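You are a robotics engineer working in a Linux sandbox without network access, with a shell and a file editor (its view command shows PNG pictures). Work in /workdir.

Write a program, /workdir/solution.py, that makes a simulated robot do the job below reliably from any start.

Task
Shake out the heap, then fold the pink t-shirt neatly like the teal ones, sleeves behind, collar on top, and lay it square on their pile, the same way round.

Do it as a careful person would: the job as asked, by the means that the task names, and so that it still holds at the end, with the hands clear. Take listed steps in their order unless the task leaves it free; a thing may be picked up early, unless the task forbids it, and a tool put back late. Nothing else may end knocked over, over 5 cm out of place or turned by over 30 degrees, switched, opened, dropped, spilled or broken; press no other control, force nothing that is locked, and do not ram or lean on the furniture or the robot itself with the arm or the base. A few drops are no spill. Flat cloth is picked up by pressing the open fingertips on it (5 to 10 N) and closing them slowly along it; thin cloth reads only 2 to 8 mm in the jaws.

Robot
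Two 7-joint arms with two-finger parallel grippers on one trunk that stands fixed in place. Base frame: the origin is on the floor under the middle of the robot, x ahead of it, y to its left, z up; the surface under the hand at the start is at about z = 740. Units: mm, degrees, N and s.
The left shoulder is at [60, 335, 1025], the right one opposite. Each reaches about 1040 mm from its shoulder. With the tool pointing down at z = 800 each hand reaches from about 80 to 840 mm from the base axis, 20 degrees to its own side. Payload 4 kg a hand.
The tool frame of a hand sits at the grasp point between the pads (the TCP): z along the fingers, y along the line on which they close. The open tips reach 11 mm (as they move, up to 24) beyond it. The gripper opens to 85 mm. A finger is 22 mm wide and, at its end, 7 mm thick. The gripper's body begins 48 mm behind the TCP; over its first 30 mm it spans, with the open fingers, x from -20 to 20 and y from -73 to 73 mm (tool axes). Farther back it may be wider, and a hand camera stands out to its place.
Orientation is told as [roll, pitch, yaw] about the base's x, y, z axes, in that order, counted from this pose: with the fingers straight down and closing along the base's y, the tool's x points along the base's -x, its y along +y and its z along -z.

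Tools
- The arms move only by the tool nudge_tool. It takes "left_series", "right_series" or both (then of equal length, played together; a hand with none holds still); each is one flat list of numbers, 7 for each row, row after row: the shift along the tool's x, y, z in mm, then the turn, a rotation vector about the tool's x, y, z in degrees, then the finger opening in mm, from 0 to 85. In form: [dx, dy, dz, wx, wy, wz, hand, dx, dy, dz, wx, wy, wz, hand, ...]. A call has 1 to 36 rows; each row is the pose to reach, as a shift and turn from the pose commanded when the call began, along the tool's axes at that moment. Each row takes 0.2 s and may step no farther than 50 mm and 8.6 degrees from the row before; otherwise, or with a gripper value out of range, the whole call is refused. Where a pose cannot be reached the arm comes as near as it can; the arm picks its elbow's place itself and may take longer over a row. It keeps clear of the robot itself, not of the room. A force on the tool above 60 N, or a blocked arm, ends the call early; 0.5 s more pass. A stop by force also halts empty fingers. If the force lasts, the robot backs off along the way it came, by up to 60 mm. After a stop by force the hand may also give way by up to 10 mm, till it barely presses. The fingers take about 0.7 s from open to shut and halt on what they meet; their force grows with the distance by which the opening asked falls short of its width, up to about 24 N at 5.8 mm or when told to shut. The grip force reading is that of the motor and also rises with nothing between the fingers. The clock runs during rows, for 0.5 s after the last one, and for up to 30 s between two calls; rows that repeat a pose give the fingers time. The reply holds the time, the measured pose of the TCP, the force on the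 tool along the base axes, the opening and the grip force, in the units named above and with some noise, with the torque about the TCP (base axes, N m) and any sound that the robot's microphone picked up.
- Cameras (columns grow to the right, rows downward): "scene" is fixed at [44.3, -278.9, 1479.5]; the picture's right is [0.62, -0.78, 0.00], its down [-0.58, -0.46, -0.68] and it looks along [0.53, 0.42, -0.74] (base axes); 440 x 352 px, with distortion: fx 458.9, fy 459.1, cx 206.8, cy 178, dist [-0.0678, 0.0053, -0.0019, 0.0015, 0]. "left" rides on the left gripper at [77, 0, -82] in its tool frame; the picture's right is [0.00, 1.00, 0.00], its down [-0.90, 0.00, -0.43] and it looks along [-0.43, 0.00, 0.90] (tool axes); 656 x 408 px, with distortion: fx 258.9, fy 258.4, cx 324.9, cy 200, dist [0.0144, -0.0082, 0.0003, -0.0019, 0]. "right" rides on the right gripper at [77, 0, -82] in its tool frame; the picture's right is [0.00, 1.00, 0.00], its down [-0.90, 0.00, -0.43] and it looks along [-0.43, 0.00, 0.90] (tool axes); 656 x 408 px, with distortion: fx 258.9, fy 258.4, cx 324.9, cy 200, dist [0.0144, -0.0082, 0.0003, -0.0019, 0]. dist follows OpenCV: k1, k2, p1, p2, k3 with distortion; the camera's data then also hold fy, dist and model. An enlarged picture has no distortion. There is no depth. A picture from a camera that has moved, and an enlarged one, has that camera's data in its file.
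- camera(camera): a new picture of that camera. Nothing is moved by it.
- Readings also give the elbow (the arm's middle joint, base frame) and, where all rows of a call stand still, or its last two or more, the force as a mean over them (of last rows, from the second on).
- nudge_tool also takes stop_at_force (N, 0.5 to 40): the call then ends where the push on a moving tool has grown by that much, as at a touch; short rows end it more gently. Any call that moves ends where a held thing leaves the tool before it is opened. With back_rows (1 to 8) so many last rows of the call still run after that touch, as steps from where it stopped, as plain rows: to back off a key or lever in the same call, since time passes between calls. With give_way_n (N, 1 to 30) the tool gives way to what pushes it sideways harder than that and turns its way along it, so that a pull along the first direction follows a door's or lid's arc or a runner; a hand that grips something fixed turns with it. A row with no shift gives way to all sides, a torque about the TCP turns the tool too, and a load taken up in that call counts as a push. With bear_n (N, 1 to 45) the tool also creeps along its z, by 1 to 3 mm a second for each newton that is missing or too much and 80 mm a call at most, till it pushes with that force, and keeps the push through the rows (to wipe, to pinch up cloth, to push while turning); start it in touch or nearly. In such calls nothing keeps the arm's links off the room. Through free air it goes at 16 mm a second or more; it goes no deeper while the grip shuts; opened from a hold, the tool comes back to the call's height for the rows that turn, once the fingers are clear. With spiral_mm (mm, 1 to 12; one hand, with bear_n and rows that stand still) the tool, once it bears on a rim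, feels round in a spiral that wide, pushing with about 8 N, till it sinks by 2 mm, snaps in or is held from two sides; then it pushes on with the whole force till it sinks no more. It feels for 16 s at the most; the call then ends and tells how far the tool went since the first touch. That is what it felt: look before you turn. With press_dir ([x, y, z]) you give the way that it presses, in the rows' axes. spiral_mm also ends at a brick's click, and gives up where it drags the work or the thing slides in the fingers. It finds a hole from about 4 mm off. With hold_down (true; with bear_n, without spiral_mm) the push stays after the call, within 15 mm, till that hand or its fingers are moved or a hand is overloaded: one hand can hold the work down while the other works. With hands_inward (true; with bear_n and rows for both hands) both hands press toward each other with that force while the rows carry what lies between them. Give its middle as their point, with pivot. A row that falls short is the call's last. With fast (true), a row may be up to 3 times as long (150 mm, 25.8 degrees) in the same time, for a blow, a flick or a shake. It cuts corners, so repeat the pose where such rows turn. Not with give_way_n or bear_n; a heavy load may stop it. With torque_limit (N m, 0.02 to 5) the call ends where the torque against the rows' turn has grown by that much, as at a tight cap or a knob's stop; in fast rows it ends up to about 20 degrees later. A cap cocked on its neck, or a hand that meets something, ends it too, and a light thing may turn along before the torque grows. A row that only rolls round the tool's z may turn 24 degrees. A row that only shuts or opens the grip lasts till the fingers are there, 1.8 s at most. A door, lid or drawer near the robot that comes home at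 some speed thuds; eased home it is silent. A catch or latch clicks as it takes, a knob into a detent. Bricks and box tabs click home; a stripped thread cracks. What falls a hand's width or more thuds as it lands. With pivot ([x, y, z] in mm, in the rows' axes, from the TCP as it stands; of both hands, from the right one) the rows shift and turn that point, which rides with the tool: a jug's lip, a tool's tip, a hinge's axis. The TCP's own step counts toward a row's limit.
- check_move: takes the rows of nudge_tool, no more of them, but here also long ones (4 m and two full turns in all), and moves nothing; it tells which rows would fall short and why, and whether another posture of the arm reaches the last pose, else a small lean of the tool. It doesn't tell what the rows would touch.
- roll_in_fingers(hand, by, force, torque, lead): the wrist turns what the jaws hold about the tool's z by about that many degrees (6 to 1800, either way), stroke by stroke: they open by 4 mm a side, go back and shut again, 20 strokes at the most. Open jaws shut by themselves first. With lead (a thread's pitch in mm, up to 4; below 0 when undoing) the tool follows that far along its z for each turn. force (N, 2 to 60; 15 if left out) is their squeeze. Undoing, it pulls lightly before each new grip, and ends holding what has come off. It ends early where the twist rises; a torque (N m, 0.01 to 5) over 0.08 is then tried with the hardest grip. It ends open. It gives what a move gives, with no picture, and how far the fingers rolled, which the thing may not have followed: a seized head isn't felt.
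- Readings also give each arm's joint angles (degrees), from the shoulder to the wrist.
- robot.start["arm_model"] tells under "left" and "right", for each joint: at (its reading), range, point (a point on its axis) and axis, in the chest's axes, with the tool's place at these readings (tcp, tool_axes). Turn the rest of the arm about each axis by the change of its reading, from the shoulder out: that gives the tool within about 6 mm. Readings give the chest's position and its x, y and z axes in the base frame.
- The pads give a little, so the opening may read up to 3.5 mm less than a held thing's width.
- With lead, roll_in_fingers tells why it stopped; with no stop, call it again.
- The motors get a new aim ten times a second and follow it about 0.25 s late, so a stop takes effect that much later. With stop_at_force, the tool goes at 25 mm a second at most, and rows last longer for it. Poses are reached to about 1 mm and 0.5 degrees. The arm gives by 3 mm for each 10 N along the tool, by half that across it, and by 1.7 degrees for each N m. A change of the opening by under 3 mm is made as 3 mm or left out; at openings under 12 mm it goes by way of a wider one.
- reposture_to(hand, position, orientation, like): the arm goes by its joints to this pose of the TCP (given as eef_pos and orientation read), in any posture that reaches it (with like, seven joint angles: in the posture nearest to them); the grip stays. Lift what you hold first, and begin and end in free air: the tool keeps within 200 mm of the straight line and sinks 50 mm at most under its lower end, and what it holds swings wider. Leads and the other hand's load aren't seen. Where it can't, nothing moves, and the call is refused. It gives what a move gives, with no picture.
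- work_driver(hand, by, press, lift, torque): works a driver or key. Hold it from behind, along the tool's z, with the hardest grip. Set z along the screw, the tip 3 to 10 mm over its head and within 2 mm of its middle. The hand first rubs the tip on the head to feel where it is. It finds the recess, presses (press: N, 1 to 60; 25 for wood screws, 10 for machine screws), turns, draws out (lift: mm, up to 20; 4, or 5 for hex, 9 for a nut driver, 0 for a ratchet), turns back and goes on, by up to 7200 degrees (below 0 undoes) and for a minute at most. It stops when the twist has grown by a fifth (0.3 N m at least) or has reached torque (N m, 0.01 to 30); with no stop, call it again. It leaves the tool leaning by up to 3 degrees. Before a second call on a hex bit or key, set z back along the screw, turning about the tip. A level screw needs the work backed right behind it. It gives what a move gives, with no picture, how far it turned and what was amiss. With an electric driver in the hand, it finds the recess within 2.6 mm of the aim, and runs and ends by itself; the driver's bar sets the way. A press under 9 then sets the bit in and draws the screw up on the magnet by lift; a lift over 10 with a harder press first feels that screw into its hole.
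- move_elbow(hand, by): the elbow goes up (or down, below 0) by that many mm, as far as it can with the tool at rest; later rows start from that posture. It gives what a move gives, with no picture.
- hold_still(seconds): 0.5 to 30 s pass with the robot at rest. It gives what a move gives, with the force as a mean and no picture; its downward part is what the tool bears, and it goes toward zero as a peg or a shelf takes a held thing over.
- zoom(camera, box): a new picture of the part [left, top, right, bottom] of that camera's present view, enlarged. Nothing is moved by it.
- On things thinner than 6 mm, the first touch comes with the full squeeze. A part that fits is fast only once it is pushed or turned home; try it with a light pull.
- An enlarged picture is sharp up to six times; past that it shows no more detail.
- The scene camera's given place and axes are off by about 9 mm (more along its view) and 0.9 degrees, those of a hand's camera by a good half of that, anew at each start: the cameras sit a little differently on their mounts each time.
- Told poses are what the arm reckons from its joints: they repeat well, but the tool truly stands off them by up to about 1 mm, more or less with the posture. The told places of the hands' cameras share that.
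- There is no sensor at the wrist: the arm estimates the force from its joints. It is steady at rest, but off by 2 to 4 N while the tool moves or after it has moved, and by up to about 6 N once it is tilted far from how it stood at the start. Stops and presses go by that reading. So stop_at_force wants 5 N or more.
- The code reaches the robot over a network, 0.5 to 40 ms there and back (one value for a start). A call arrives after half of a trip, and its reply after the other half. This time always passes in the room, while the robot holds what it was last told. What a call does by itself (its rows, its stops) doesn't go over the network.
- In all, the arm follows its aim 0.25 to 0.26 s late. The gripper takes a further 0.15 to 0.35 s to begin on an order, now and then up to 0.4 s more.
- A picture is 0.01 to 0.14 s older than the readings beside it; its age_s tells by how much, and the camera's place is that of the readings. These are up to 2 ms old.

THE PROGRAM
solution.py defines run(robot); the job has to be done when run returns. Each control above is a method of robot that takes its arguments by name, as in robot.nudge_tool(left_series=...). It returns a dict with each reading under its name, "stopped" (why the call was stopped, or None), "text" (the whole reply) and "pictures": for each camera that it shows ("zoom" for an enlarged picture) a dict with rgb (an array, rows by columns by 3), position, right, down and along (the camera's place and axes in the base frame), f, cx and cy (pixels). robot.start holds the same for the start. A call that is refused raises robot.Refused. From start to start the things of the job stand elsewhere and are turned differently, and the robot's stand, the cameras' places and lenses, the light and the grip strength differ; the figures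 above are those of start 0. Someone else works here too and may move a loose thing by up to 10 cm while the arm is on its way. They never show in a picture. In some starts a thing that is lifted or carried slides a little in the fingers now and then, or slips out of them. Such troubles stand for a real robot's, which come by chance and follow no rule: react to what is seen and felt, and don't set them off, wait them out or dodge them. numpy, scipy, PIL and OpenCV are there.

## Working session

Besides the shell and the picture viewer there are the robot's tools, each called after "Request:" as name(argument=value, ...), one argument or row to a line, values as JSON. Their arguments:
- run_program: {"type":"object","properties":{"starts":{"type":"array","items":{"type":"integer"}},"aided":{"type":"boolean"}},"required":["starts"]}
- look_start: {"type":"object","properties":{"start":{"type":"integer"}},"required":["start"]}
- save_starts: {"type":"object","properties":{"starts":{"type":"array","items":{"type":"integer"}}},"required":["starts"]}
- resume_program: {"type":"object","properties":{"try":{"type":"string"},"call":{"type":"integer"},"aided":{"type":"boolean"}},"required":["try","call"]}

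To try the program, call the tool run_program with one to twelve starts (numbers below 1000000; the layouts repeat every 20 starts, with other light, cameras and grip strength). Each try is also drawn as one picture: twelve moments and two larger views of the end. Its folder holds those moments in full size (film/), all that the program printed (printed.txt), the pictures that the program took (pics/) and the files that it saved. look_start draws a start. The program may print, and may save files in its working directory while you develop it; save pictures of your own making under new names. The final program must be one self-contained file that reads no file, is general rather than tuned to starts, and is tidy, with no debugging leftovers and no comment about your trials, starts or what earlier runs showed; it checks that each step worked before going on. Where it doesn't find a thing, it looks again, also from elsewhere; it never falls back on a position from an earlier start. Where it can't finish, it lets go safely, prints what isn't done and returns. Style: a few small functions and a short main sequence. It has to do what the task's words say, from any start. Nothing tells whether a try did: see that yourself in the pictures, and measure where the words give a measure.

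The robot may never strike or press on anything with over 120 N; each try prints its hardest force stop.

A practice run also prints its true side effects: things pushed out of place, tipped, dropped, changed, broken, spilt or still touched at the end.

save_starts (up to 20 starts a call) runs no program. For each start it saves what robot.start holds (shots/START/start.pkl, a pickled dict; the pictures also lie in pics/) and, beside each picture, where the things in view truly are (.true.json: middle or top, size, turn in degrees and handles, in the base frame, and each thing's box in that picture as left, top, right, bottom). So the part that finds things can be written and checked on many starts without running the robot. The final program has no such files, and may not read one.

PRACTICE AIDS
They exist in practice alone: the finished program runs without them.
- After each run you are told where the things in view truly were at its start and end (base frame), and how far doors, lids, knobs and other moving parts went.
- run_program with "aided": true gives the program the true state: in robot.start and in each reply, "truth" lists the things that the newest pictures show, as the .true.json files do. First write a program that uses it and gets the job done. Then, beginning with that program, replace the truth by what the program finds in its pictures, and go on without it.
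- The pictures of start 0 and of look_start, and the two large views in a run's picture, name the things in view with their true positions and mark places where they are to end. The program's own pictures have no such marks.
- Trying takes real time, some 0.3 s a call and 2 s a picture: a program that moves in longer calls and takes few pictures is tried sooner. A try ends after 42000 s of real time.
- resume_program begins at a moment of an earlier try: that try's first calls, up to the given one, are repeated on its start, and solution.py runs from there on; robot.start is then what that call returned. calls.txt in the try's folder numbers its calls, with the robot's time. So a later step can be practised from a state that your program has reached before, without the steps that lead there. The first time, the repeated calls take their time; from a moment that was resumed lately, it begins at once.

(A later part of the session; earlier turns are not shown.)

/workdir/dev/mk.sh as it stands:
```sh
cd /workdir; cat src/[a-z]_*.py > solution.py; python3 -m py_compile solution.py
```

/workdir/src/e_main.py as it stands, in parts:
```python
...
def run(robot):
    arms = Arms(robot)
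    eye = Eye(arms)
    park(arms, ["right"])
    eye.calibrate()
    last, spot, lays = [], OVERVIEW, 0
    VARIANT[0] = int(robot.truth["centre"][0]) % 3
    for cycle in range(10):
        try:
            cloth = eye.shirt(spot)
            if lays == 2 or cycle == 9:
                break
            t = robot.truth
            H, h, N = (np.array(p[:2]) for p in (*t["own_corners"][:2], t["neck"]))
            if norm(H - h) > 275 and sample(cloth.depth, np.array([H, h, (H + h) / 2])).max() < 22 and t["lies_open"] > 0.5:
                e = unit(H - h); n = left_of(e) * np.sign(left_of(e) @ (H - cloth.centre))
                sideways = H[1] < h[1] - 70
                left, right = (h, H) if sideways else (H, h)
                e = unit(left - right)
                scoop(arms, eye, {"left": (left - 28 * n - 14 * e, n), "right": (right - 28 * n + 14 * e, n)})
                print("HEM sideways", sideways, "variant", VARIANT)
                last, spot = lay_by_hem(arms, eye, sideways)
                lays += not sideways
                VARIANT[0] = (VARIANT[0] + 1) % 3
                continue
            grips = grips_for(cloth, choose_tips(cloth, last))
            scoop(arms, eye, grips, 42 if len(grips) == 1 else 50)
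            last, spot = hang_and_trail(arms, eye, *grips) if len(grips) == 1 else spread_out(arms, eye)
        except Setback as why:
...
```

```bash
cd /workdir; sh dev/mk.sh; cat dev/act.py; cat dev/lg.sh; cat dev/layouts.py | head -30
```

```text
def tip_length(w):
    return np.interp(w, (0, 30, 50, 70, 85), (23.7, 23.3, 20.9, 16, 11))


def park(A, hands=HANDS):
    for h in sorted(hands, key=lambda h: A.pose[h][0]):
        A.place(h, **at((470, 280 * SIDE[h]), 1040, yaw=180 * SIDE[h], pitch=0, roll=0))


def yaw_for(h, p, across):
    """A yaw whose jaws close across the given direction, or level ones where the hand has to lean."""
    d = from_shoulder(h, [*p, TABLE + 24])
    if not in_reach(d * [1.01, 1.01, 1], DOWN):
        return heading(d) + 180 * SIDE[h]
    return (heading(across) - 90) % 180 + 90 - 360 * (h == 'right')


def pinch(A, spots, w=50, z0=None, press=1.5):
    z0 = TABLE if z0 is None else z0
    park = {h: at((430, 330 * SIDE[h]), 1100, pitch=0) for h in HANDS if h not in spots}
    A.go({**park, **{h: at(p, 920, yaw=y, pitch=0, roll=0, grip=w) for h, (p, y) in spots.items()}}, {h: at(p, 850) for h, (p, y) in spots.items()}, step=120)
    keys = [{h: dict(z=z0 + tip_length(w) + 15) for h in spots}, {h: dict(z=z0 + tip_length(w) - press) for h in spots}]
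    gs = [w * .8, w * .6, w * .4, w * .2, 0, 0, 0]
    for i, g in enumerate(gs):
        keys.append({h: dict(grip=g, z=z0 + tip_length(([w] + gs)[i]) - press, yaw=y + 0.7 * (i % 2 == 0)) for h, (p, y) in spots.items()})
    A.go(*keys)


def release(A, hands, w=45):
    A.go({h: dict(grip=w, z=A.pose[h][2] + 2) for h in hands}, {h: dict(z=A.pose[h][2] + 4) for h in hands}, {h: dict(z=A.pose[h][2] + 6) for h in hands},
         {h: dict(z=A.pose[h][2] + 30) for h in hands}, {h: dict(z=A.pose[h][2] + 120) for h in hands})


def near(m, p, r=35):
    """grasp spot and outward direction for the tip of the mask nearest to p"""
    P = GRID[m]; p = P[np.argmin(np.linalg.norm(P - p[:2], axis=1))]
    D = np.linalg.norm(P - p, axis=1)
    return P[D < r].mean(0), unit(p - P[D < 70].mean(0))


def both(c, z, a, w, **k):
    e = np.array([-np.sin(np.radians(a)), np.cos(np.radians(a))])
    return {h: at(np.array(c) + SIDE[h] * e * w / 2, z, **{n: (v[h] if isinstance(v, dict) else v) for n, v in k.items()}) for h in HANDS}


def hang_and_lay(A, h, yc, x_end):
    A.go({h: dict(z=900)}, {h: at((620, yc), 1330, yaw=180 * SIDE[h])}, *[{h: at((620 + dx, yc), 1330 + dz)} for dx, dz in ((-70, -70), (0, 0), (-70, -70), (0, 0))],
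         {h: at((760, yc), 1290)}, step=120)
    A.go({h: at((750, yc), 1170)}, {h: at((560, yc), 930)}, {h: at((x_end, yc), 785)}, step=90)
    release(A, [h])


def level_grip(h, p, jaw):
    """Yaw and pitch that close the jaws along `jaw` at p with both tips level, or as nearly along it as reach allows."""
    d = from_shoulder(h, [*p, TABLE + 24]) * [1.005, 1.005, 1]
    for swing in (0, 15, -15, 30, -30, 45, -45, 60, -60, 75, -75, 90):
        yaw = (heading(jaw) + swing) % 180 + 90
        for pitch in sorted(range(-32, 33, 4), key=abs):
            if in_reach(d, rot(yaw, pitch)):
                return yaw - 360 * (h == "right"), pitch
    return heading(d) + 180 * SIDE[h], 0


def scoop(A, spots, w=44, thick=0.0, press=1.5, over=850, z0=None, swivel={}):
    """spots: hand -> (point that the inner finger holds, outward direction[, (yaw, pitch)])."""
    z0 = TABLE if z0 is None else z0
    keys = [{h: at((430, 330 * SIDE[h]), 1100, pitch=0) for h in HANDS if h not in spots}] + [{} for _ in range(10)]
    gs = [w, w, w, w, w * .8, w * .6, w * .4, w * .2, 0, 0, 0]
    for h, (p, n, *given) in spots.items():
        yaw, pitch = given[0] if given else level_grip(h, p + n * w / 2, n)
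        s = np.sign(rot(yaw)[:2, 1] @ n)
        roll = -s * np.degrees(np.arcsin(thick / w))
        R = rot(yaw, pitch, roll)
        for i, g in enumerate(gs):
            lag = gs[max(i - 1, 0)]
            inner, outer = (R @ [0, k * s * lag / 2, tip_length(lag)] for k in (-1, 1))
            z = z0 - press - outer[2] + 10 * abs(np.sin(np.radians(pitch))) + 0.6 * thick * (1 - lag / w) ** 2
            keys[i][h] = at(p - inner[:2], (over + 70, over, z + 15)[i] if i < 3 else z, yaw=yaw + 0.7 * (i % 2), pitch=pitch, roll=roll, grip=g)
    park(A)
    for h in sorted(spots, key=lambda h: -keys[0][h]["x"]):
        A.place(h, swivel=swivel.get(h, 0), **keys[0][h])
    A.go(*keys[1:2], step=120)
    A.go(*keys[2:])


def withdraw(A):
    for h in sorted(HANDS, key=lambda h: A.pose[h][0]):
        A.go({h: at((A.pose[h][0], 200 * SIDE[h] + (A.pose['left'][1] + A.pose['right'][1]) / 2), 960)}, step=120)


def peek(A, hands):
    for h in hands:
        A.robot.zoom(camera=h, box=[200, 170, 460, 350])


def carry_over(A, moves, rise, end_z, n=9):
    """moves: hand -> shift; carries what the hands hold along an arch."""
    start = {h: A.pose[h].copy() for h in moves}
    keys = []
    for a in np.linspace(0, np.pi, n + 1)[1:]:
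        t = (1 - np.cos(a)) / 2
        keys.append({h: at(start[h][:2] + t * d, start[h][2] + rise * np.linalg.norm(d) / 2 * np.sin(a) + t * end_z) for h, d in moves.items()})
    return A.go(*keys, step=49)


def let_go(A, away, w=22):
    p = {h: A.pose[h].copy() for h in away}
    A.go(*[{h: at(p[h][:2] + s * away[h], p[h][2] + z, grip=w) for h in away} for s, z in ((1, 1), (2, 2), (4, 4), (20, 14), (35, 50), (35, 95))])


def closeup(A, c, name, z=TABLE + 5):
    """zoomed near-vertical view of the spot c from the left hand"""
    park(A, ['right'])
    A.place('left', **at((c[0] - 110, c[1]), 1130, yaw=180, pitch=22, roll=0))
    A.go({'left': dict(grip=85)})
    r = A.robot.camera(camera='left'); t = T(r)
    pic = A.robot.zoom(camera='left', box=[160, 20, 490, 300])['pictures']['zoom']
    G = np.stack(np.meshgrid(np.arange(c[0] + 260, c[0] - 260, -1.), np.arange(c[1] + 280, c[1] - 280, -1.), indexing='ij'), -1)
    uv = project(pic, np.dstack([G, np.full(G.shape[:2], z)])).astype(np.float32)
    im = cv2.remap(pic['rgb'], uv[..., 0], uv[..., 1], cv2.INTER_LINEAR)
    px = lambda p: (int(c[1] + 280 - p[1]), int(c[0] + 260 - p[0]))
    if t:
        for k, p in enumerate(t['own_corners'] + [t['neck']]):
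            cv2.putText(im, 'HhSsN'[k], (px(p)[0] - 4, px(p)[1] + 4), 0, 0.45, (255, 255, 0), 1)
    for P in r.get('truth', []):
        if 'teal' in P['name'] and P['centre'][2] > 770 and z > 780:
            e = np.array([np.cos(np.radians(P['yaw'])), np.sin(np.radians(P['yaw']))]); n = np.array([-e[1], e[0]])
            cv2.polylines(im, [np.array([px(P['centre'][:2] + i * 94.5 * e + j * 114.5 * n) for i, j in ((1, 1), (1, -1), (-1, -1), (-1, 1))])], True, (0, 255, 255))
    cv2.imwrite(name + '.png', im[..., ::-1])
    return t


def oblique(A, c):
    """low side view of the spot c from the right hand"""
    park(A, ['left'])
    A.go({'left': dict(x=300, y=500, z=1100)}, step=120)
    A.place('right', **at((c[0] - 40, c[1] - 260), 860, yaw=-90, pitch=62, roll=0))
    A.go({'right': dict(grip=85)})
    A.robot.zoom(camera='right', box=[180, 60, 470, 260])


def scene(A, box=(110, 130, 330, 330)):
    A.robot.zoom(camera='scene', box=list(box))
sed 's/stopped in row.*got/STOP/; s/\.[0-9]\b//g; s/.*own_corners.: //; s/; the commanded pose.*one//; s/, / /g' runs/$1/log.txt | cut -c1-${2:-200}
import json,glob,numpy as np,cv2
L={}
for s in range(20):
    T={}
    for f in glob.glob(f'shots/{s}/pics/*.true.json'):
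        d=json.load(open(f))
        for t in (d if isinstance(d,list) else d.get('things',d)):
            k=t['name']
            if 'teal' in k: k='teal%d'%(t['centre'][2]>770)
            T[k]=t
    L[s]=T
if __name__=='__main__':
    ims=[]
    for s,T in L.items():
        im=np.full((220,300,3),255,np.uint8)
        P=lambda p:(int((600-p[1])/4),int((1000-p[0])/4))
        for k,t in T.items():
            if 'size' in t and 'yaw' in t:
                a=np.radians(t['yaw']);e=np.array([np.cos(a),np.sin(a)]);n=np.array([-e[1],e[0]]);c=np.array(t['centre'][:2])
                cv2.polylines(im,[np.array([P(c+i*e*t['size'][0]/2+j*n*t['size'][1]/2) for i,j in((1,1),(1,-1),(-1,-1),(-1,1))])],True,(0,0,0))
        print(s,[(k,t['centre'][:2],t.get('yaw')) for k,t in T.items() if k in('teal1','washing tub')])
        sh=np.array([[330,-50],[345,-125],[405,-235],[480,-200],[475,-157],[730,-157],[730,157],[475,157],[480,200],[405,235],[345,125],[330,50]])
        yc=T['teal1']['centre'][1]-370
        cv2.polylines(im,[np.array([P(p+[0,yc]) for p in sh])],True,(200,0,200))
        cv2.line(im,P((200,0)),P((260,0)),(0,0,255));cv2.putText(im,str(s),(3,14),0,.5,(0,0,0));im[0]=0;im[:,0]=0
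        ims.append(im)
    cv2.imwrite('view/a.png',np.vstack([np.hstack(ims[i:i+5]) for i in range(0,20,5)]))
```

Request:
run_program(
  starts=[0],
  aided=true,
)

```text
start 0: the program ran to its end; ended at 14 s after 4 calls; force stops 0; side effects: none; picture: runs/015_start0/film.png
truly, at the start (base frame, mm): pink t-shirt middle [443.0, 0.0, 768.0], its own corners (two of the hem, then the upper outer ends) [[466.0, -62.0, 742.0], [518.0, 13.0, 742.0], [522.0, 54.0, 741.0], [403.0, -85.0, 741.0]], the middle of its top edge [401.0, 92.0, 742.0], 20% lying open; folded teal t-shirt middle [403.0, 333.0, 779.0], turned -85.0 degrees; folded teal t-shirt middle [415.0, 340.0, 758.0], turned -87.0 degrees; ironing pad middle [408.0, 338.0, 744.0], turned -86.0 degrees; washing tub middle [635.0, -333.0, 780.0], turned 172.0 degrees
truly, at the end (base frame, mm): pink t-shirt middle [443.0, 0.0, 768.0], its own corners (two of the hem, then the upper outer ends) [[466.0, -62.0, 742.0], [518.0, 13.0, 742.0], [522.0, 54.0, 741.0], [403.0, -85.0, 741.0]], the middle of its top edge [401.0, 92.0, 742.0], 20% lying open; washing tub middle [635.0, -333.0, 780.0], turned 172.0 degrees
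```

```bash
cd /workdir; cat runs/015_start0/log.txt
```

```text
  #1 rep t8+8.0 real7  r[471, -290, 1040] w85.3 F[0, 1, 2] e-325 q7=-5
  #2 rep t13+4.9 real4  l[440, 41, 1245] w85.3 F[0, 2, 0] e289 q7=59
  #3 nud t14+0.7 real1  l[440, 41, 1245] w85.3 F[0, 2, 0] e289 q7=59
Traceback (most recent call last):
  File "solution.py", line 693, in run
    _run(Spy(robot))
    ~~~~^^^^^^^^^^^^
  File "solution.py", line 593, in run
    eye.calibrate()
    ~~~~~~~~~~~~~^^
  File "solution.py", line 318, in calibrate
    views.append(self.picture([160, 20, 490, 300]))
                 ~~~~~~~~~~~~^^^^^^^^^^^^^^^^^^^^^
  File "solution.py", line 310, in picture
    pic = robot.zoom(camera="left", box=box)["pictures"]["zoom"] if box else robot.camera(camera="left")["pictures"]["left"]
          ~~~~~~~~~~^^^^^^^^^^^^^^^^^^^^^^^^
  File "solution.py", line 654, in call
    self.clock = r["clock"]
                 ~^^^^^^^^^
KeyError: 'clock'
```

```bash
cd /workdir; sed -i 's/self.clock = r\["clock"\]/self.clock = r.get("clock", self.clock)/' src/z_debug.py; sed -i 's/for cycle in range(10)/for cycle in range(2)/; s/cycle == 9/cycle == 1/' src/e_main.py; sh dev/mk.sh
```

```text
(no output)
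```

Request:
run_program(
  starts=[0],
  aided=true,
)

```text
start 0: the program ran to its end; ended at 53 s after 24 calls; force stops 0; side effects: none; picture: runs/016_start0/film.png
truly, at the start (base frame, mm): pink t-shirt middle [443.0, 0.0, 768.0], its own corners (two of the hem, then the upper outer ends) [[466.0, -62.0, 742.0], [518.0, 13.0, 742.0], [522.0, 54.0, 741.0], [403.0, -85.0, 741.0]], the middle of its top edge [401.0, 92.0, 742.0], 20% lying open; folded teal t-shirt middle [403.0, 333.0, 779.0], turned -85.0 degrees; folded teal t-shirt middle [415.0, 340.0, 758.0], turned -87.0 degrees; ironing pad middle [408.0, 338.0, 744.0], turned -86.0 degrees; washing tub middle [635.0, -333.0, 780.0], turned 172.0 degrees
truly, at the end (base frame, mm): pink t-shirt middle [506.0, -62.0, 754.0], its own corners (two of the hem, then the upper outer ends) [[702.0, 31.0, 742.0], [687.0, 15.0, 762.0], [420.0, -66.0, 741.0], [528.0, -122.0, 741.0]], the middle of its top edge [337.0, -138.0, 742.0], 37% lying open; washing tub middle [635.0, -333.0, 780.0], turned 172.0 degrees
```

```bash
cd /workdir; cat runs/016_start0/log.txt
```

```text
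  #1 rep t8+8.1 real7  r[471, -290, 1040] w85.3 F[0, 1, 1] e-326 q7=-5
  #2 rep t13+4.8 real4  l[440, 41, 1245] w85.3 F[2, 2, 0] e286 q7=60
  #3 nud t14+0.7 real1  l[440, 41, 1245] w85.3 F[1, 2, 0] e286 q7=60
  #5 rep t20+6.4 real5  l[399, 0, 1245] w85.3 F[0, 1, 0] e250 q7=-51
  #6 nud t21+0.7 real1  l[399, 0, 1245] w85.3 F[0, 1, 0] e250 q7=-51
  #8 rep t22+1.1 real1  l[439, 0, 1246] w85.3 F[1, 0, -1] e234 q7=-47
  #9 nud t22+0.7 real1  l[439, 0, 1245] w85.3 F[1, 1, -1] e235 q7=-47
LOOK 1 area 30 motif 0 open 0.20 [[466, -62, 742], [518, 13, 742], [522, 54, 741], [403, -85, 741], [401, 92, 742]]
SCOOP right [408, 97] 85
  #12 rep t27+4.8 real4  l[470, 430, 1040] w85.3 F[1, 1, 0] e359 q7=14
  #13 rep t31+3.3 real3  r[409, 118, 930] w85.3 F[0, -1, -1] e-120 q7=-56
  #14 nud t32+1.2 real1  r[410, 118, 845] w42.4 F[-1, -1, 0] e-97 q7=-56
  #15 nud t34+2.5 real31  r[408, 100, 768] w3.1 F[-1, 0, 9] e-83 q7=-54
  #16 nud t38+3.9 real43  r[786, 89, 1298] w2.3 F[1, 1, 0] e-201 q7=-29
  #17 nud t42+4.1 real47  r[320, -179, 776] w2.3 F[0, -1, 2] e-229 q7=-30
  #18 nud t44+1.8 real16  r[291, -196, 866] w24.4 F[-1, -2, 0] e-292 q7=-30
  #19 nud t45+0.9 real1  r[290, -197, 960] w24.4 F[-1, 0, -1] e-332 q7=-29
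  #20 rep t48+2.9 real2  r[470, -290, 1040] w24.4 F[1, -2, 0] e-323 q7=-4
  #21 rep t52+4.1 real4  l[415, -55, 1245] w85.3 F[2, 1, -1] e198 q7=-53
  #22 nud t53+0.7 real1  l[415, -55, 1245] w85.3 F[2, 0, -1] e198 q7=-53
LOOK 2 area 56 motif 0 open 0.37 [[702, 31, 742], [687, 15, 762], [420, -66, 741], [528, -122, 741], [337, -138, 742]]
```

```bash
cd /workdir; sed -i 's/for cycle in range(2)/for cycle in range(10)/; s/cycle == 1/cycle == 9/' src/e_main.py; sh dev/mk.sh
```

```text
(no output)
```

Request:
run_program(
  starts=[0,1,2,3,4,5,6,7,8,9,10,11],
  aided=true,
)

```text
start 0: the program ran to its end; ended at 414 s after 167 calls; force stops 0; side effects: none; picture: runs/017_start0/film.png
truly, at the start (base frame, mm): pink t-shirt middle [443.0, 0.0, 768.0], its own corners (two of the hem, then the upper outer ends) [[466.0, -62.0, 742.0], [518.0, 13.0, 742.0], [522.0, 54.0, 741.0], [403.0, -85.0, 741.0]], the middle of its top edge [401.0, 92.0, 742.0], 20% lying open; folded teal t-shirt middle [403.0, 333.0, 779.0], turned -85.0 degrees; folded teal t-shirt middle [415.0, 340.0, 758.0], turned -87.0 degrees; ironing pad middle [408.0, 338.0, 744.0], turned -86.0 degrees; washing tub middle [635.0, -333.0, 780.0], turned 172.0 degrees
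truly, at the end (base frame, mm): pink t-shirt middle [538.0, -13.0, 751.0], its own corners (two of the hem, then the upper outer ends) [[343.0, 88.0, 748.0], [329.0, -161.0, 748.0], [671.0, -168.0, 764.0], [614.0, 171.0, 741.0]], the middle of its top edge [659.0, 0.0, 742.0], 76% lying open; washing tub middle [635.0, -333.0, 780.0], turned 172.0 degrees

start 1: the program ran to its end; ended at 150 s after 57 calls; force stops 0; side effects: none; picture: runs/017_start1/film.png
truly, at the start (base frame, mm): pink t-shirt middle [440.0, -101.0, 768.0], its own corners (two of the hem, then the upper outer ends) [[450.0, -165.0, 742.0], [517.0, -103.0, 742.0], [530.0, -64.0, 741.0], [384.0, -175.0, 741.0]], the middle of its top edge [418.0, -1.0, 742.0], 21% lying open; folded teal t-shirt middle [417.0, 257.0, 779.0], turned -84.0 degrees; folded teal t-shirt middle [429.0, 265.0, 758.0], turned -87.0 degrees; ironing pad middle [421.0, 262.0, 744.0], turned -86.0 degrees; washing tub middle [674.0, -431.0, 780.0], turned 176.0 degrees
truly, at the end (base frame, mm): pink t-shirt middle [439.0, -117.0, 748.0], its own corners (two of the hem, then the upper outer ends) [[565.0, 53.0, 742.0], [656.0, -152.0, 744.0], [431.0, -280.0, 762.0], [349.0, 74.0, 748.0]], the middle of its top edge [318.0, -188.0, 759.0], 69% lying open; folded teal t-shirt middle [417.0, 257.0, 779.0], turned -84.0 degrees; folded teal t-shirt middle [429.0, 265.0, 758.0], turned -87.0 degrees; ironing pad middle [421.0, 262.0, 744.0], turned -86.0 degrees

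start 2: the program ran to its end; ended at 392 s after 160 calls; force stops 0; side effects: none; picture: runs/017_start2/film.png
truly, at the start (base frame, mm): pink t-shirt middle [533.0, -48.0, 768.0], its own corners (two of the hem, then the upper outer ends) [[493.0, -100.0, 742.0], [584.0, -105.0, 742.0], [620.0, -87.0, 741.0], [440.0, -58.0, 741.0]], the middle of its top edge [589.0, 37.0, 742.0], 20% lying open; folded teal t-shirt middle [461.0, 344.0, 779.0], turned -96.0 degrees; folded teal t-shirt middle [471.0, 342.0, 758.0], turned -98.0 degrees; ironing pad middle [466.0, 348.0, 744.0], turned -97.0 degrees
truly, at the end (base frame, mm): pink t-shirt middle [430.0, -105.0, 747.0], its own corners (two of the hem, then the upper outer ends) [[589.0, 81.0, 742.0], [348.0, 143.0, 755.0], [473.0, -153.0, 748.0], [576.0, -247.0, 741.0]], the middle of its top edge [351.0, -298.0, 742.0], 67% lying open

start 3: the program ran to its end; ended at 430 s after 167 calls; force stops 0; side effects: none; picture: runs/017_start3/film.png
truly, at the start (base frame, mm): pink t-shirt middle [435.0, -149.0, 768.0], its own corners (two of the hem, then the upper outer ends) [[412.0, -211.0, 742.0], [501.0, -189.0, 742.0], [531.0, -162.0, 741.0], [349.0, -186.0, 741.0]], the middle of its top edge [465.0, -52.0, 742.0], 21% lying open; folded teal t-shirt middle [447.0, 236.0, 779.0], turned -98.0 degrees; folded teal t-shirt middle [457.0, 232.0, 758.0], turned -101.0 degrees; washing tub middle [653.0, -472.0, 780.0], turned -176.0 degrees; ironing pad middle [452.0, 240.0, 744.0], turned -99.0 degrees
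truly, at the end (base frame, mm): pink t-shirt middle [516.0, -110.0, 751.0], its own corners (two of the hem, then the upper outer ends) [[295.0, -101.0, 742.0], [318.0, -79.0, 744.0], [676.0, -151.0, 763.0], [571.0, -151.0, 741.0]], the middle of its top edge [669.0, -147.0, 742.0], 67% lying open; washing tub middle [653.0, -472.0, 780.0], turned -176.0 degrees

start 4: the program ran to its end; ended at 401 s after 167 calls; force stops 0; side effects: none; picture: runs/017_start4/film.png
truly, at the start (base frame, mm): pink t-shirt middle [430.0, -37.0, 768.0], its own corners (two of the hem, then the upper outer ends) [[365.0, -27.0, 742.0], [405.0, -110.0, 742.0], [438.0, -133.0, 741.0], [375.0, 39.0, 741.0]], the middle of its top edge [531.0, -45.0, 742.0], 20% lying open; washing tub middle [634.0, -388.0, 780.0], turned -172.0 degrees; folded teal t-shirt middle [416.0, 388.0, 779.0], turned -95.0 degrees; folded teal t-shirt middle [425.0, 386.0, 758.0], turned -98.0 degrees; ironing pad middle [421.0, 392.0, 744.0], turned -96.0 degrees
truly, at the end (base frame, mm): pink t-shirt middle [614.0, -94.0, 748.0], its own corners (two of the hem, then the upper outer ends) [[731.0, 145.0, 759.0], [734.0, -138.0, 767.0], [384.0, -237.0, 753.0], [657.0, -141.0, 745.0]], the middle of its top edge [620.0, -244.0, 742.0], 50% lying open; washing tub middle [634.0, -388.0, 780.0], turned -172.0 degrees

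start 5: the program ran to its end; ended at 83 s after 35 calls; force stops 0; side effects: child tee is still touched; picture: runs/017_start5/film.png
truly, at the start (base frame, mm): pink t-shirt middle [489.0, 21.0, 768.0], its own corners (two of the hem, then the upper outer ends) [[479.0, 86.0, 742.0], [412.0, 22.0, 742.0], [401.0, -17.0, 741.0], [545.0, 96.0, 741.0]], the middle of its top edge [513.0, -78.0, 742.0], 20% lying open; folded teal t-shirt middle [419.0, 442.0, 779.0], turned -78.0 degrees; folded teal t-shirt middle [430.0, 454.0, 758.0], turned -81.0 degrees; ironing pad middle [423.0, 447.0, 744.0], turned -79.0 degrees
truly, at the end (base frame, mm): pink t-shirt middle [600.0, -34.0, 948.0], its own corners (two of the hem, then the upper outer ends) [[649.0, 196.0, 951.0], [598.0, 143.0, 894.0], [557.0, -151.0, 858.0], [626.0, -99.0, 781.0]], the middle of its top edge [587.0, -201.0, 989.0], 21% lying open; washing tub middle [690.0, -347.0, 780.0], turned -179.0 degrees; folded teal t-shirt middle [419.0, 442.0, 779.0], turned -78.0 degrees; folded teal t-shirt middle [430.0, 454.0, 758.0], turned -81.0 degrees; ironing pad middle [423.0, 447.0, 744.0], turned -79.0 degrees

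start 6: the program ran to its end; ended at 448 s after 174 calls; force stops 0; side effects: none; picture: runs/017_start6/film.png
truly, at the start (base frame, mm): pink t-shirt middle [499.0, -47.0, 768.0], its own corners (two of the hem, then the upper outer ends) [[554.0, -81.0, 742.0], [550.0, 11.0, 742.0], [529.0, 45.0, 741.0], [518.0, -138.0, 741.0]], the middle of its top edge [409.0, 1.0, 742.0], 20% lying open; folded teal t-shirt middle [480.0, 283.0, 779.0], turned -85.0 degrees; folded teal t-shirt middle [492.0, 290.0, 758.0], turned -87.0 degrees; ironing pad middle [485.0, 288.0, 744.0], turned -86.0 degrees; washing tub middle [692.0, -397.0, 780.0], turned -180.0 degrees
truly, at the end (base frame, mm): pink t-shirt middle [419.0, -18.0, 747.0], its own corners (two of the hem, then the upper outer ends) [[464.0, -73.0, 746.0], [288.0, -192.0, 743.0], [616.0, -162.0, 747.0], [350.0, 222.0, 743.0]], the middle of its top edge [553.0, 94.0, 742.0], 66% lying open; washing tub middle [692.0, -397.0, 780.0], turned -180.0 degrees

start 7: the program ran to its end; ended at 343 s after 139 calls; force stops 0; side effects: none; picture: runs/017_start7/film.png
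truly, at the start (base frame, mm): pink t-shirt middle [479.0, 12.0, 768.0], its own corners (two of the hem, then the upper outer ends) [[414.0, 15.0, 742.0], [462.0, -63.0, 742.0], [497.0, -83.0, 741.0], [418.0, 82.0, 741.0]], the middle of its top edge [581.0, 14.0, 742.0], 20% lying open; folded teal t-shirt middle [448.0, 325.0, 779.0], turned -68.0 degrees; washing tub middle [694.0, -333.0, 780.0], turned -174.0 degrees; folded teal t-shirt middle [456.0, 333.0, 758.0], turned -71.0 degrees; ironing pad middle [451.0, 331.0, 744.0], turned -69.0 degrees
truly, at the end (base frame, mm): pink t-shirt middle [485.0, 15.0, 749.0], its own corners (two of the hem, then the upper outer ends) [[312.0, -174.0, 751.0], [591.0, -185.0, 742.0], [663.0, 55.0, 741.0], [325.0, 112.0, 768.0]], the middle of its top edge [550.0, 89.0, 762.0], 68% lying open; washing tub middle [709.0, -344.0, 780.0], turned -174.0 degrees

start 8: the program ran to its end; ended at 420 s after 163 calls; force stops 0; side effects: none; picture: runs/017_start8/film.png
truly, at the start (base frame, mm): pink t-shirt middle [435.0, -99.0, 768.0], its own corners (two of the hem, then the upper outer ends) [[409.0, -160.0, 742.0], [499.0, -141.0, 742.0], [530.0, -115.0, 741.0], [348.0, -133.0, 741.0]], the middle of its top edge [468.0, -3.0, 742.0], 20% lying open; washing tub middle [692.0, -431.0, 780.0], turned 174.0 degrees; folded teal t-shirt middle [422.0, 273.0, 779.0], turned -77.0 degrees; folded teal t-shirt middle [433.0, 285.0, 758.0], turned -80.0 degrees; ironing pad middle [426.0, 279.0, 744.0], turned -78.0 degrees
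truly, at the end (base frame, mm): pink t-shirt middle [406.0, -85.0, 747.0], its own corners (two of the hem, then the upper outer ends) [[591.0, -236.0, 751.0], [374.0, -337.0, 758.0], [449.0, -20.0, 756.0], [538.0, 84.0, 748.0]], the middle of its top edge [276.0, 77.0, 742.0], 66% lying open; washing tub middle [692.0, -431.0, 780.0], turned 174.0 degrees

start 9: the program ran to its end; ended at 296 s after 119 calls; force stops 0; side effects: none; picture: runs/017_start9/film.png
truly, at the start (base frame, mm): pink t-shirt middle [484.0, 19.0, 768.0], its own corners (two of the hem, then the upper outer ends) [[442.0, 69.0, 742.0], [417.0, -19.0, 742.0], [427.0, -58.0, 741.0], [493.0, 112.0, 741.0]], the middle of its top edge [555.0, -54.0, 742.0], 20% lying open; folded teal t-shirt middle [444.0, 331.0, 779.0], turned -120.0 degrees; folded teal t-shirt middle [453.0, 334.0, 758.0], turned -123.0 degrees; ironing pad middle [451.0, 333.0, 744.0], turned -122.0 degrees; washing tub middle [687.0, -342.0, 780.0], turned 178.0 degrees
truly, at the end (base frame, mm): pink t-shirt middle [540.0, 19.0, 747.0], its own corners (two of the hem, then the upper outer ends) [[699.0, 167.0, 763.0], [751.0, -130.0, 751.0], [402.0, -183.0, 755.0], [422.0, 133.0, 768.0]], the middle of its top edge [351.0, 43.0, 742.0], 76% lying open; washing tub middle [687.0, -342.0, 780.0], turned 178.0 degrees

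start 10: the program ran to its end; ended at 398 s after 158 calls; force stops 0; side effects: none; picture: runs/017_start10/film.png
truly, at the start (base frame, mm): pink t-shirt middle [429.0, -90.0, 768.0], its own corners (two of the hem, then the upper outer ends) [[364.0, -98.0, 742.0], [424.0, -167.0, 742.0], [463.0, -180.0, 741.0], [357.0, -31.0, 741.0]], the middle of its top edge [529.0, -71.0, 742.0], 20% lying open; folded teal t-shirt middle [431.0, 280.0, 779.0], turned -99.0 degrees; folded teal t-shirt middle [441.0, 277.0, 758.0], turned -101.0 degrees; ironing pad middle [437.0, 284.0, 744.0], turned -100.0 degrees; washing tub middle [683.0, -444.0, 780.0], turned 179.0 degrees
truly, at the end (base frame, mm): pink t-shirt middle [406.0, -143.0, 747.0], its own corners (two of the hem, then the upper outer ends) [[495.0, -165.0, 753.0], [365.0, -401.0, 763.0], [533.0, -224.0, 741.0], [271.0, 74.0, 762.0]], the middle of its top edge [477.0, 2.0, 742.0], 58% lying open; washing tub middle [683.0, -444.0, 780.0], turned 179.0 degrees

start 11: the program ran to its end; ended at 335 s after 139 calls; force stops 0; side effects: none; picture: runs/017_start11/film.png
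truly, at the start (base frame, mm): pink t-shirt middle [536.0, -80.0, 768.0], its own corners (two of the hem, then the upper outer ends) [[502.0, -23.0, 742.0], [463.0, -106.0, 742.0], [466.0, -147.0, 741.0], [560.0, 10.0, 741.0]], the middle of its top edge [593.0, -164.0, 742.0], 20% lying open; folded teal t-shirt middle [497.0, 285.0, 779.0], turned -94.0 degrees; folded teal t-shirt middle [507.0, 284.0, 758.0], turned -97.0 degrees; ironing pad middle [503.0, 289.0, 744.0], turned -96.0 degrees
truly, at the end (base frame, mm): pink t-shirt middle [594.0, -47.0, 752.0], its own corners (two of the hem, then the upper outer ends) [[662.0, -28.0, 752.0], [795.0, -9.0, 742.0], [768.0, 76.0, 751.0], [376.0, -189.0, 752.0]], the middle of its top edge [611.0, -124.0, 746.0], 44% lying open; washing tub middle [726.0, -444.0, 780.0], turned 175.0 degrees
```

```bash
cd /workdir; for d in $(ls -d runs/017_* | sort -V); do echo $d $(grep -E "LOOK|SETBACK|HEM|Error|REFUSED" $d/log.txt | sed -E 's/LOOK ([0-9]+) area ([0-9]+) motif ([0-9]+) open ([0-9.]+).*/L\1:\2,\4/; s/HEM sideways/HEM/; s/variant//' | cut -c1-90); done
```

```text
runs/017_start0 L1:30,0.20 L2:59,0.39 SETBACK the left hand did not arrive L3:75,0.49 L4:48,0.33 SETBACK the left hand did not arrive L5:73,0.48 L6:71,0.47 SETBACK the left hand did not arrive L7:72,0.48 L8:63,0.40 L9:83,0.53 L10:122,0.76
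runs/017_start1 L1:30,0.21 L2:55,0.37 L3:65,0.43 SETBACK stopped in row 2 (right hand): the arm was blocked (upper arm on something outside c = _shirt(self, spot, z); spy = self.arms.robot; NLOOK[0] += 1; t = spy.truth
runs/017_start2 L1:29,0.20 L2:51,0.35 L3:81,0.55 L4:112,0.74 L5:101,0.66 #83 reposture_to REFUSED it found no way there; nothing moved SETBACK it found no way there; nothing moved L6:101,0.66 L7:67,0.45 L8:85,0.57 L9:135,0.89 L10:101,0.67
runs/017_start3 L1:29,0.21 L2:58,0.39 L3:86,0.59 L4:104,0.68 L5:92,0.61 L6:78,0.53 #105 reposture_to REFUSED it found no way there; nothing moved SETBACK it found no way there; nothing moved L7:78,0.53 L8:59,0.40 L9:64,0.44 SETBACK the left hand did not arrive L10:99,0.67
runs/017_start4 L1:29,0.20 L2:54,0.37 SETBACK the right hand did not arrive L3:85,0.57 L4:54,0.37 SETBACK the right hand did not arrive L5:99,0.65 L6:62,0.42 SETBACK the right hand did not arrive L7:66,0.44 L8:58,0.39 L9:80,0.54 HEM False [1] L10:76,0.50
runs/017_start5 L1:30,0.20 L2:47,0.32 SETBACK stopped in row 3 (right hand): the arm was blocked (upper arm on something outside
runs/017_start6 L1:29,0.20 L2:57,0.40 L3:83,0.56 L4:118,0.79 SETBACK the shirt slipped from a hand L5:66,0.45 L6:92,0.62 L7:121,0.81 L8:105,0.72 L9:128,0.86 L10:98,0.66
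runs/017_start7 L1:30,0.20 L2:49,0.33 L3:86,0.56 SETBACK the left hand did not arrive L4:86,0.57 L5:48,0.33 L6:100,0.66 L7:106,0.68 #112 reposture_to REFUSED it found no way there; nothing moved SETBACK it found no way there; nothing moved L8:105,0.68 #121 reposture_to REFUSED it found no way there; nothing moved SETBACK it found no way there; nothing moved L9:105,0.68 #130 reposture_to REFUSED it found no way there; nothing moved SETBACK it found no way there; nothing moved L10:105,0.68
runs/017_start8 L1:30,0.20 L2:50,0.33 L3:73,0.48 L4:121,0.77 L5:106,0.69 #83 reposture_to REFUSED it found no way there; nothing moved SETBACK it found no way there; nothing moved L6:107,0.69 L7:56,0.38 L8:93,0.61 L9:133,0.85 L10:101,0.66
runs/017_start9 L1:28,0.20 L2:51,0.37 L3:76,0.52 L4:97,0.67 L5:98,0.67 HEM False [1] L6:115,0.79 HEM False [2] L7:113,0.76
runs/017_start10 L1:28,0.20 L2:59,0.42 L3:83,0.57 L4:108,0.73 SETBACK the left hand did not arrive L5:78,0.55 L6:70,0.49 L7:78,0.54 #116 reposture_to REFUSED it found no way there; nothing moved SETBACK it found no way there; nothing moved L8:78,0.54 L9:64,0.45 L10:84,0.58
runs/017_start11 L1:29,0.20 L2:55,0.39 L3:87,0.60 L4:101,0.68 #65 reposture_to REFUSED it found no way there; nothing moved SETBACK it found no way there; nothing moved L5:101,0.68 L6:70,0.48 L7:81,0.55 #105 reposture_to REFUSED it found no way there; nothing moved SETBACK it found no way there; nothing moved L8:81,0.55 L9:53,0.37 L10:63,0.44
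```

```bash
cd /workdir; for s in 0 1 4 5 7; do echo "== $s"; grep -B3 SETBACK runs/017_start$s/log.txt | cut -c1-210 | head -9; done; tail -12 runs/017_start1/log.txt | cut -c1-200; tail -5 runs/017_start5/log.txt | cut -c1-250
```

```text
== 0
  #33 nud t76+2.0 real43  l[681, 259, 1190] w3.1 F[0, 0, 0] e288 q7=-105 r[766, -219, 1189] w3.6 F[2, 1, 2] e-326 q7=88
  #34 nud t81+5.8 real132  l[289, 188, 778] w3.1 F[0, -2, 1] e200 q7=-153 r[372, -291, 776] w3.6 F[-1, -1, -1] e-347 q7=57
  #35 nud t82+1.1 real19  left hand out of reach, approached as far as the arm can: row 2 (row 2: joint 4, 7 at its end (1 is at the shoulder); short by 3.0 mm and 0.0 degrees) l[288, 188, 778] w23.9 F[0, 0, 0]
SETBACK the left hand did not arrive
--
  #66 nud t163+2.1 real40  l[679, 263, 1190] w3.1 F[1, 1, 0] e289 q7=-103 r[768, -224, 1189] w3.9 F[1, 1, 0] e-322 q7=89
  #67 nud t167+3.8 real108  left hand out of reach, approached as far as the arm can: row 7 (row 7: joint 4 at its end (1 is at the shoulder); short by 11.0 mm and 0.0 degrees) l[294, 194, 785] w3.1 F[2, 1, 0] 
  #68 nud t169+1.9 real53  left hand out of reach, approached as far as the arm can: row 4 (row 4: joint 4, 7 at its end (1 is at the shoulder); short by 10.0 mm and 0.0 degrees) l[283, 190, 793] w23.9 F[0, 0, 
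SETBACK the left hand did not arrive
== 1
  #54 nud t146+7.3 real155  l[297, 82, 865] w24.0 F[1, 0, -2] e221 q7=-134 r[294, -240, 867] w23.5 F[-2, 0, -1] e-501 q7=-1
  #55 nud t147+1.0 real1  l[297, 113, 961] w24.0 F[1, 0, -1] e318 q7=-137
  #56 nud t148+1.2 real1 STOP stopped in row 2 (right hand): the arm was blocked (upper arm on something outside); the commanded pose is now r[294, -256, 936] w23.5 F[0, -2, -2] e-552 q7=11
SETBACK stopped in row 2 (right hand): the arm was blocked (upper arm on something outside); the commanded pose is now the measured one
== 4
  #32 nud t74+1.7 real41  l[517, 209, 1207] w2.4 F[-1, -2, 4] e287 q7=-102 r[518, -285, 1205] w3.6 F[0, 1, 3] e-367 q7=77
  #33 nud t75+1.1 real26  l[750, 192, 1192] w2.4 F[1, -6, 2] e273 q7=-93 r[707, -300, 1191] w3.6 F[0, 0, 1] e-358 q7=77
  #34 nud t79+3.3 real70  right hand out of reach, approached as far as the arm can: row 7 (row 7: joint 4 at its end (1 is at the shoulder); short by 17.0 mm and 0.0 degrees) l[352, 227, 776] w2.4 F[1, -5, 1] 
SETBACK the right hand did not arrive
--
  #68 nud t159+1.7 real40  l[517, 206, 1207] w3.6 F[-1, -4, 3] e282 q7=-103 r[518, -281, 1206] w3.2 F[0, 0, 4] e-364 q7=78
  #69 nud t160+1.3 real32  l[750, 187, 1190] w3.6 F[0, -3, -1] e269 q7=-94 r[708, -298, 1190] w3.2 F[1, 0, 2] e-353 q7=78
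  #70 nud t165+4.5 real100  right hand out of reach, approached as far as the arm can: row 7 (row 7: joint 4 at its end (1 is at the shoulder); short by 16.0 mm and 0.0 degrees) l[349, 225, 777] w3.6 F[0, -4, 2
SETBACK the right hand did not arrive
== 5
  #32 nud t76+1.7 real35  l[518, 205, 1205] w2.3 F[-2, -1, 4] e285 q7=-103 r[518, -282, 1205] w2.3 F[-2, 3, 2] e-336 q7=83
  #33 nud t78+1.4 real24  l[750, 218, 1190] w2.3 F[0, -2, -1] e281 q7=-91 r[708, -267, 1190] w2.3 F[0, 2, 1] e-321 q7=79
  #34 nud t82+3.8 real67 STOP stopped in row 3 (right hand): the arm was blocked (upper arm on something outside); the commanded pose is now l[622, 228, 1082] w2.3 F[0, -2, 1] e276 q7=-91 r[580, -253, 1082] w2.
SETBACK stopped in row 3 (right hand): the arm was blocked (upper arm on something outside); the commanded pose is now the measured one
== 7
  #46 rep t125+2.8 real3  l[307, 226, 931] w85.2 F[0, 0, 2] e346 q7=1
  #47 nud t129+4.0 real4  l[308, 226, 845] w50.4 F[0, -1, 1] e339 q7=-31 r[523, -216, 845] w50.4 F[0, 0, 1] e-262 q7=-86
  #48 nud t130+1.1 real1  left hand out of reach, approached as far as the arm can: row 1 (row 1: joint 4 at its end (1 is at the shoulder); short by 33.0 mm and 0.0 degrees) l[308, 226, 844] w50.4 F[0, 0, 1] e
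SETBACK the left hand did not arrive
--
  #110 rep t283+5.0 real4  l[470, 430, 1040] w85.2 F[0, -2, 3] e361 q7=14
  #111 rep t287+4.6 real4  r[565, -179, 930] w24.4 F[0, -1, 3] e-266 q7=-83
  #112 reposture_to REFUSED it found no way there; nothing moved
SETBACK it found no way there; nothing moved
  File "solution.py", line 578, in put_down
    let_go(arms, HANDS, np.zeros(2), 40)
    ~~~~~~^^^^^^^^^^^^^^^^^^^^^^^^^^^^^^
  File "solution.py", line 479, in let_go
    arms.go(*[{h: at(start[h][:2] + s * ahead, start[h][2] + z, grip=opening) for h in hands}
    ~~~~~~~^^^^^^^^^^^^^^^^^^^^^^^^^^^^^^^^^^^^^^^^^^^^^^^^^^^^^^^^^^^^^^^^^^^^^^^^^^^^^^^^^^
              for s, z in ((1, 1), (2, 2), (4, 4), (20, 12), (34, 45), (34, 90))])
              ^^^^^^^^^^^^^^^^^^^^^^^^^^^^^^^^^^^^^^^^^^^^^^^^^^^^^^^^^^^^^^^^^^^^
  File "solution.py", line 180, in go
    raise Setback(trouble)
<run_path>.Setback: stopped in row 6 (right hand): the arm was blocked (upper arm on something outside); the commanded pose is now the measured one

    ~~~~~~~^^^^^^^^^^^^^^^^^^^^^^^^^^^^^^^^^^^^^^^^^^^^^^^^^^^^^^^^^
  File "solution.py", line 180, in go
    raise Setback(trouble)
<run_path>.Setback: stopped in row 3 (right hand): the arm was blocked (upper arm on something outside); the commanded pose is now the measured one
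```

```bash
cd /workdir; python3 dev/looks.py 017 0.36 2,3,4,5,6 1 0,2,3,4,6,7
```

```text
(no output)
```

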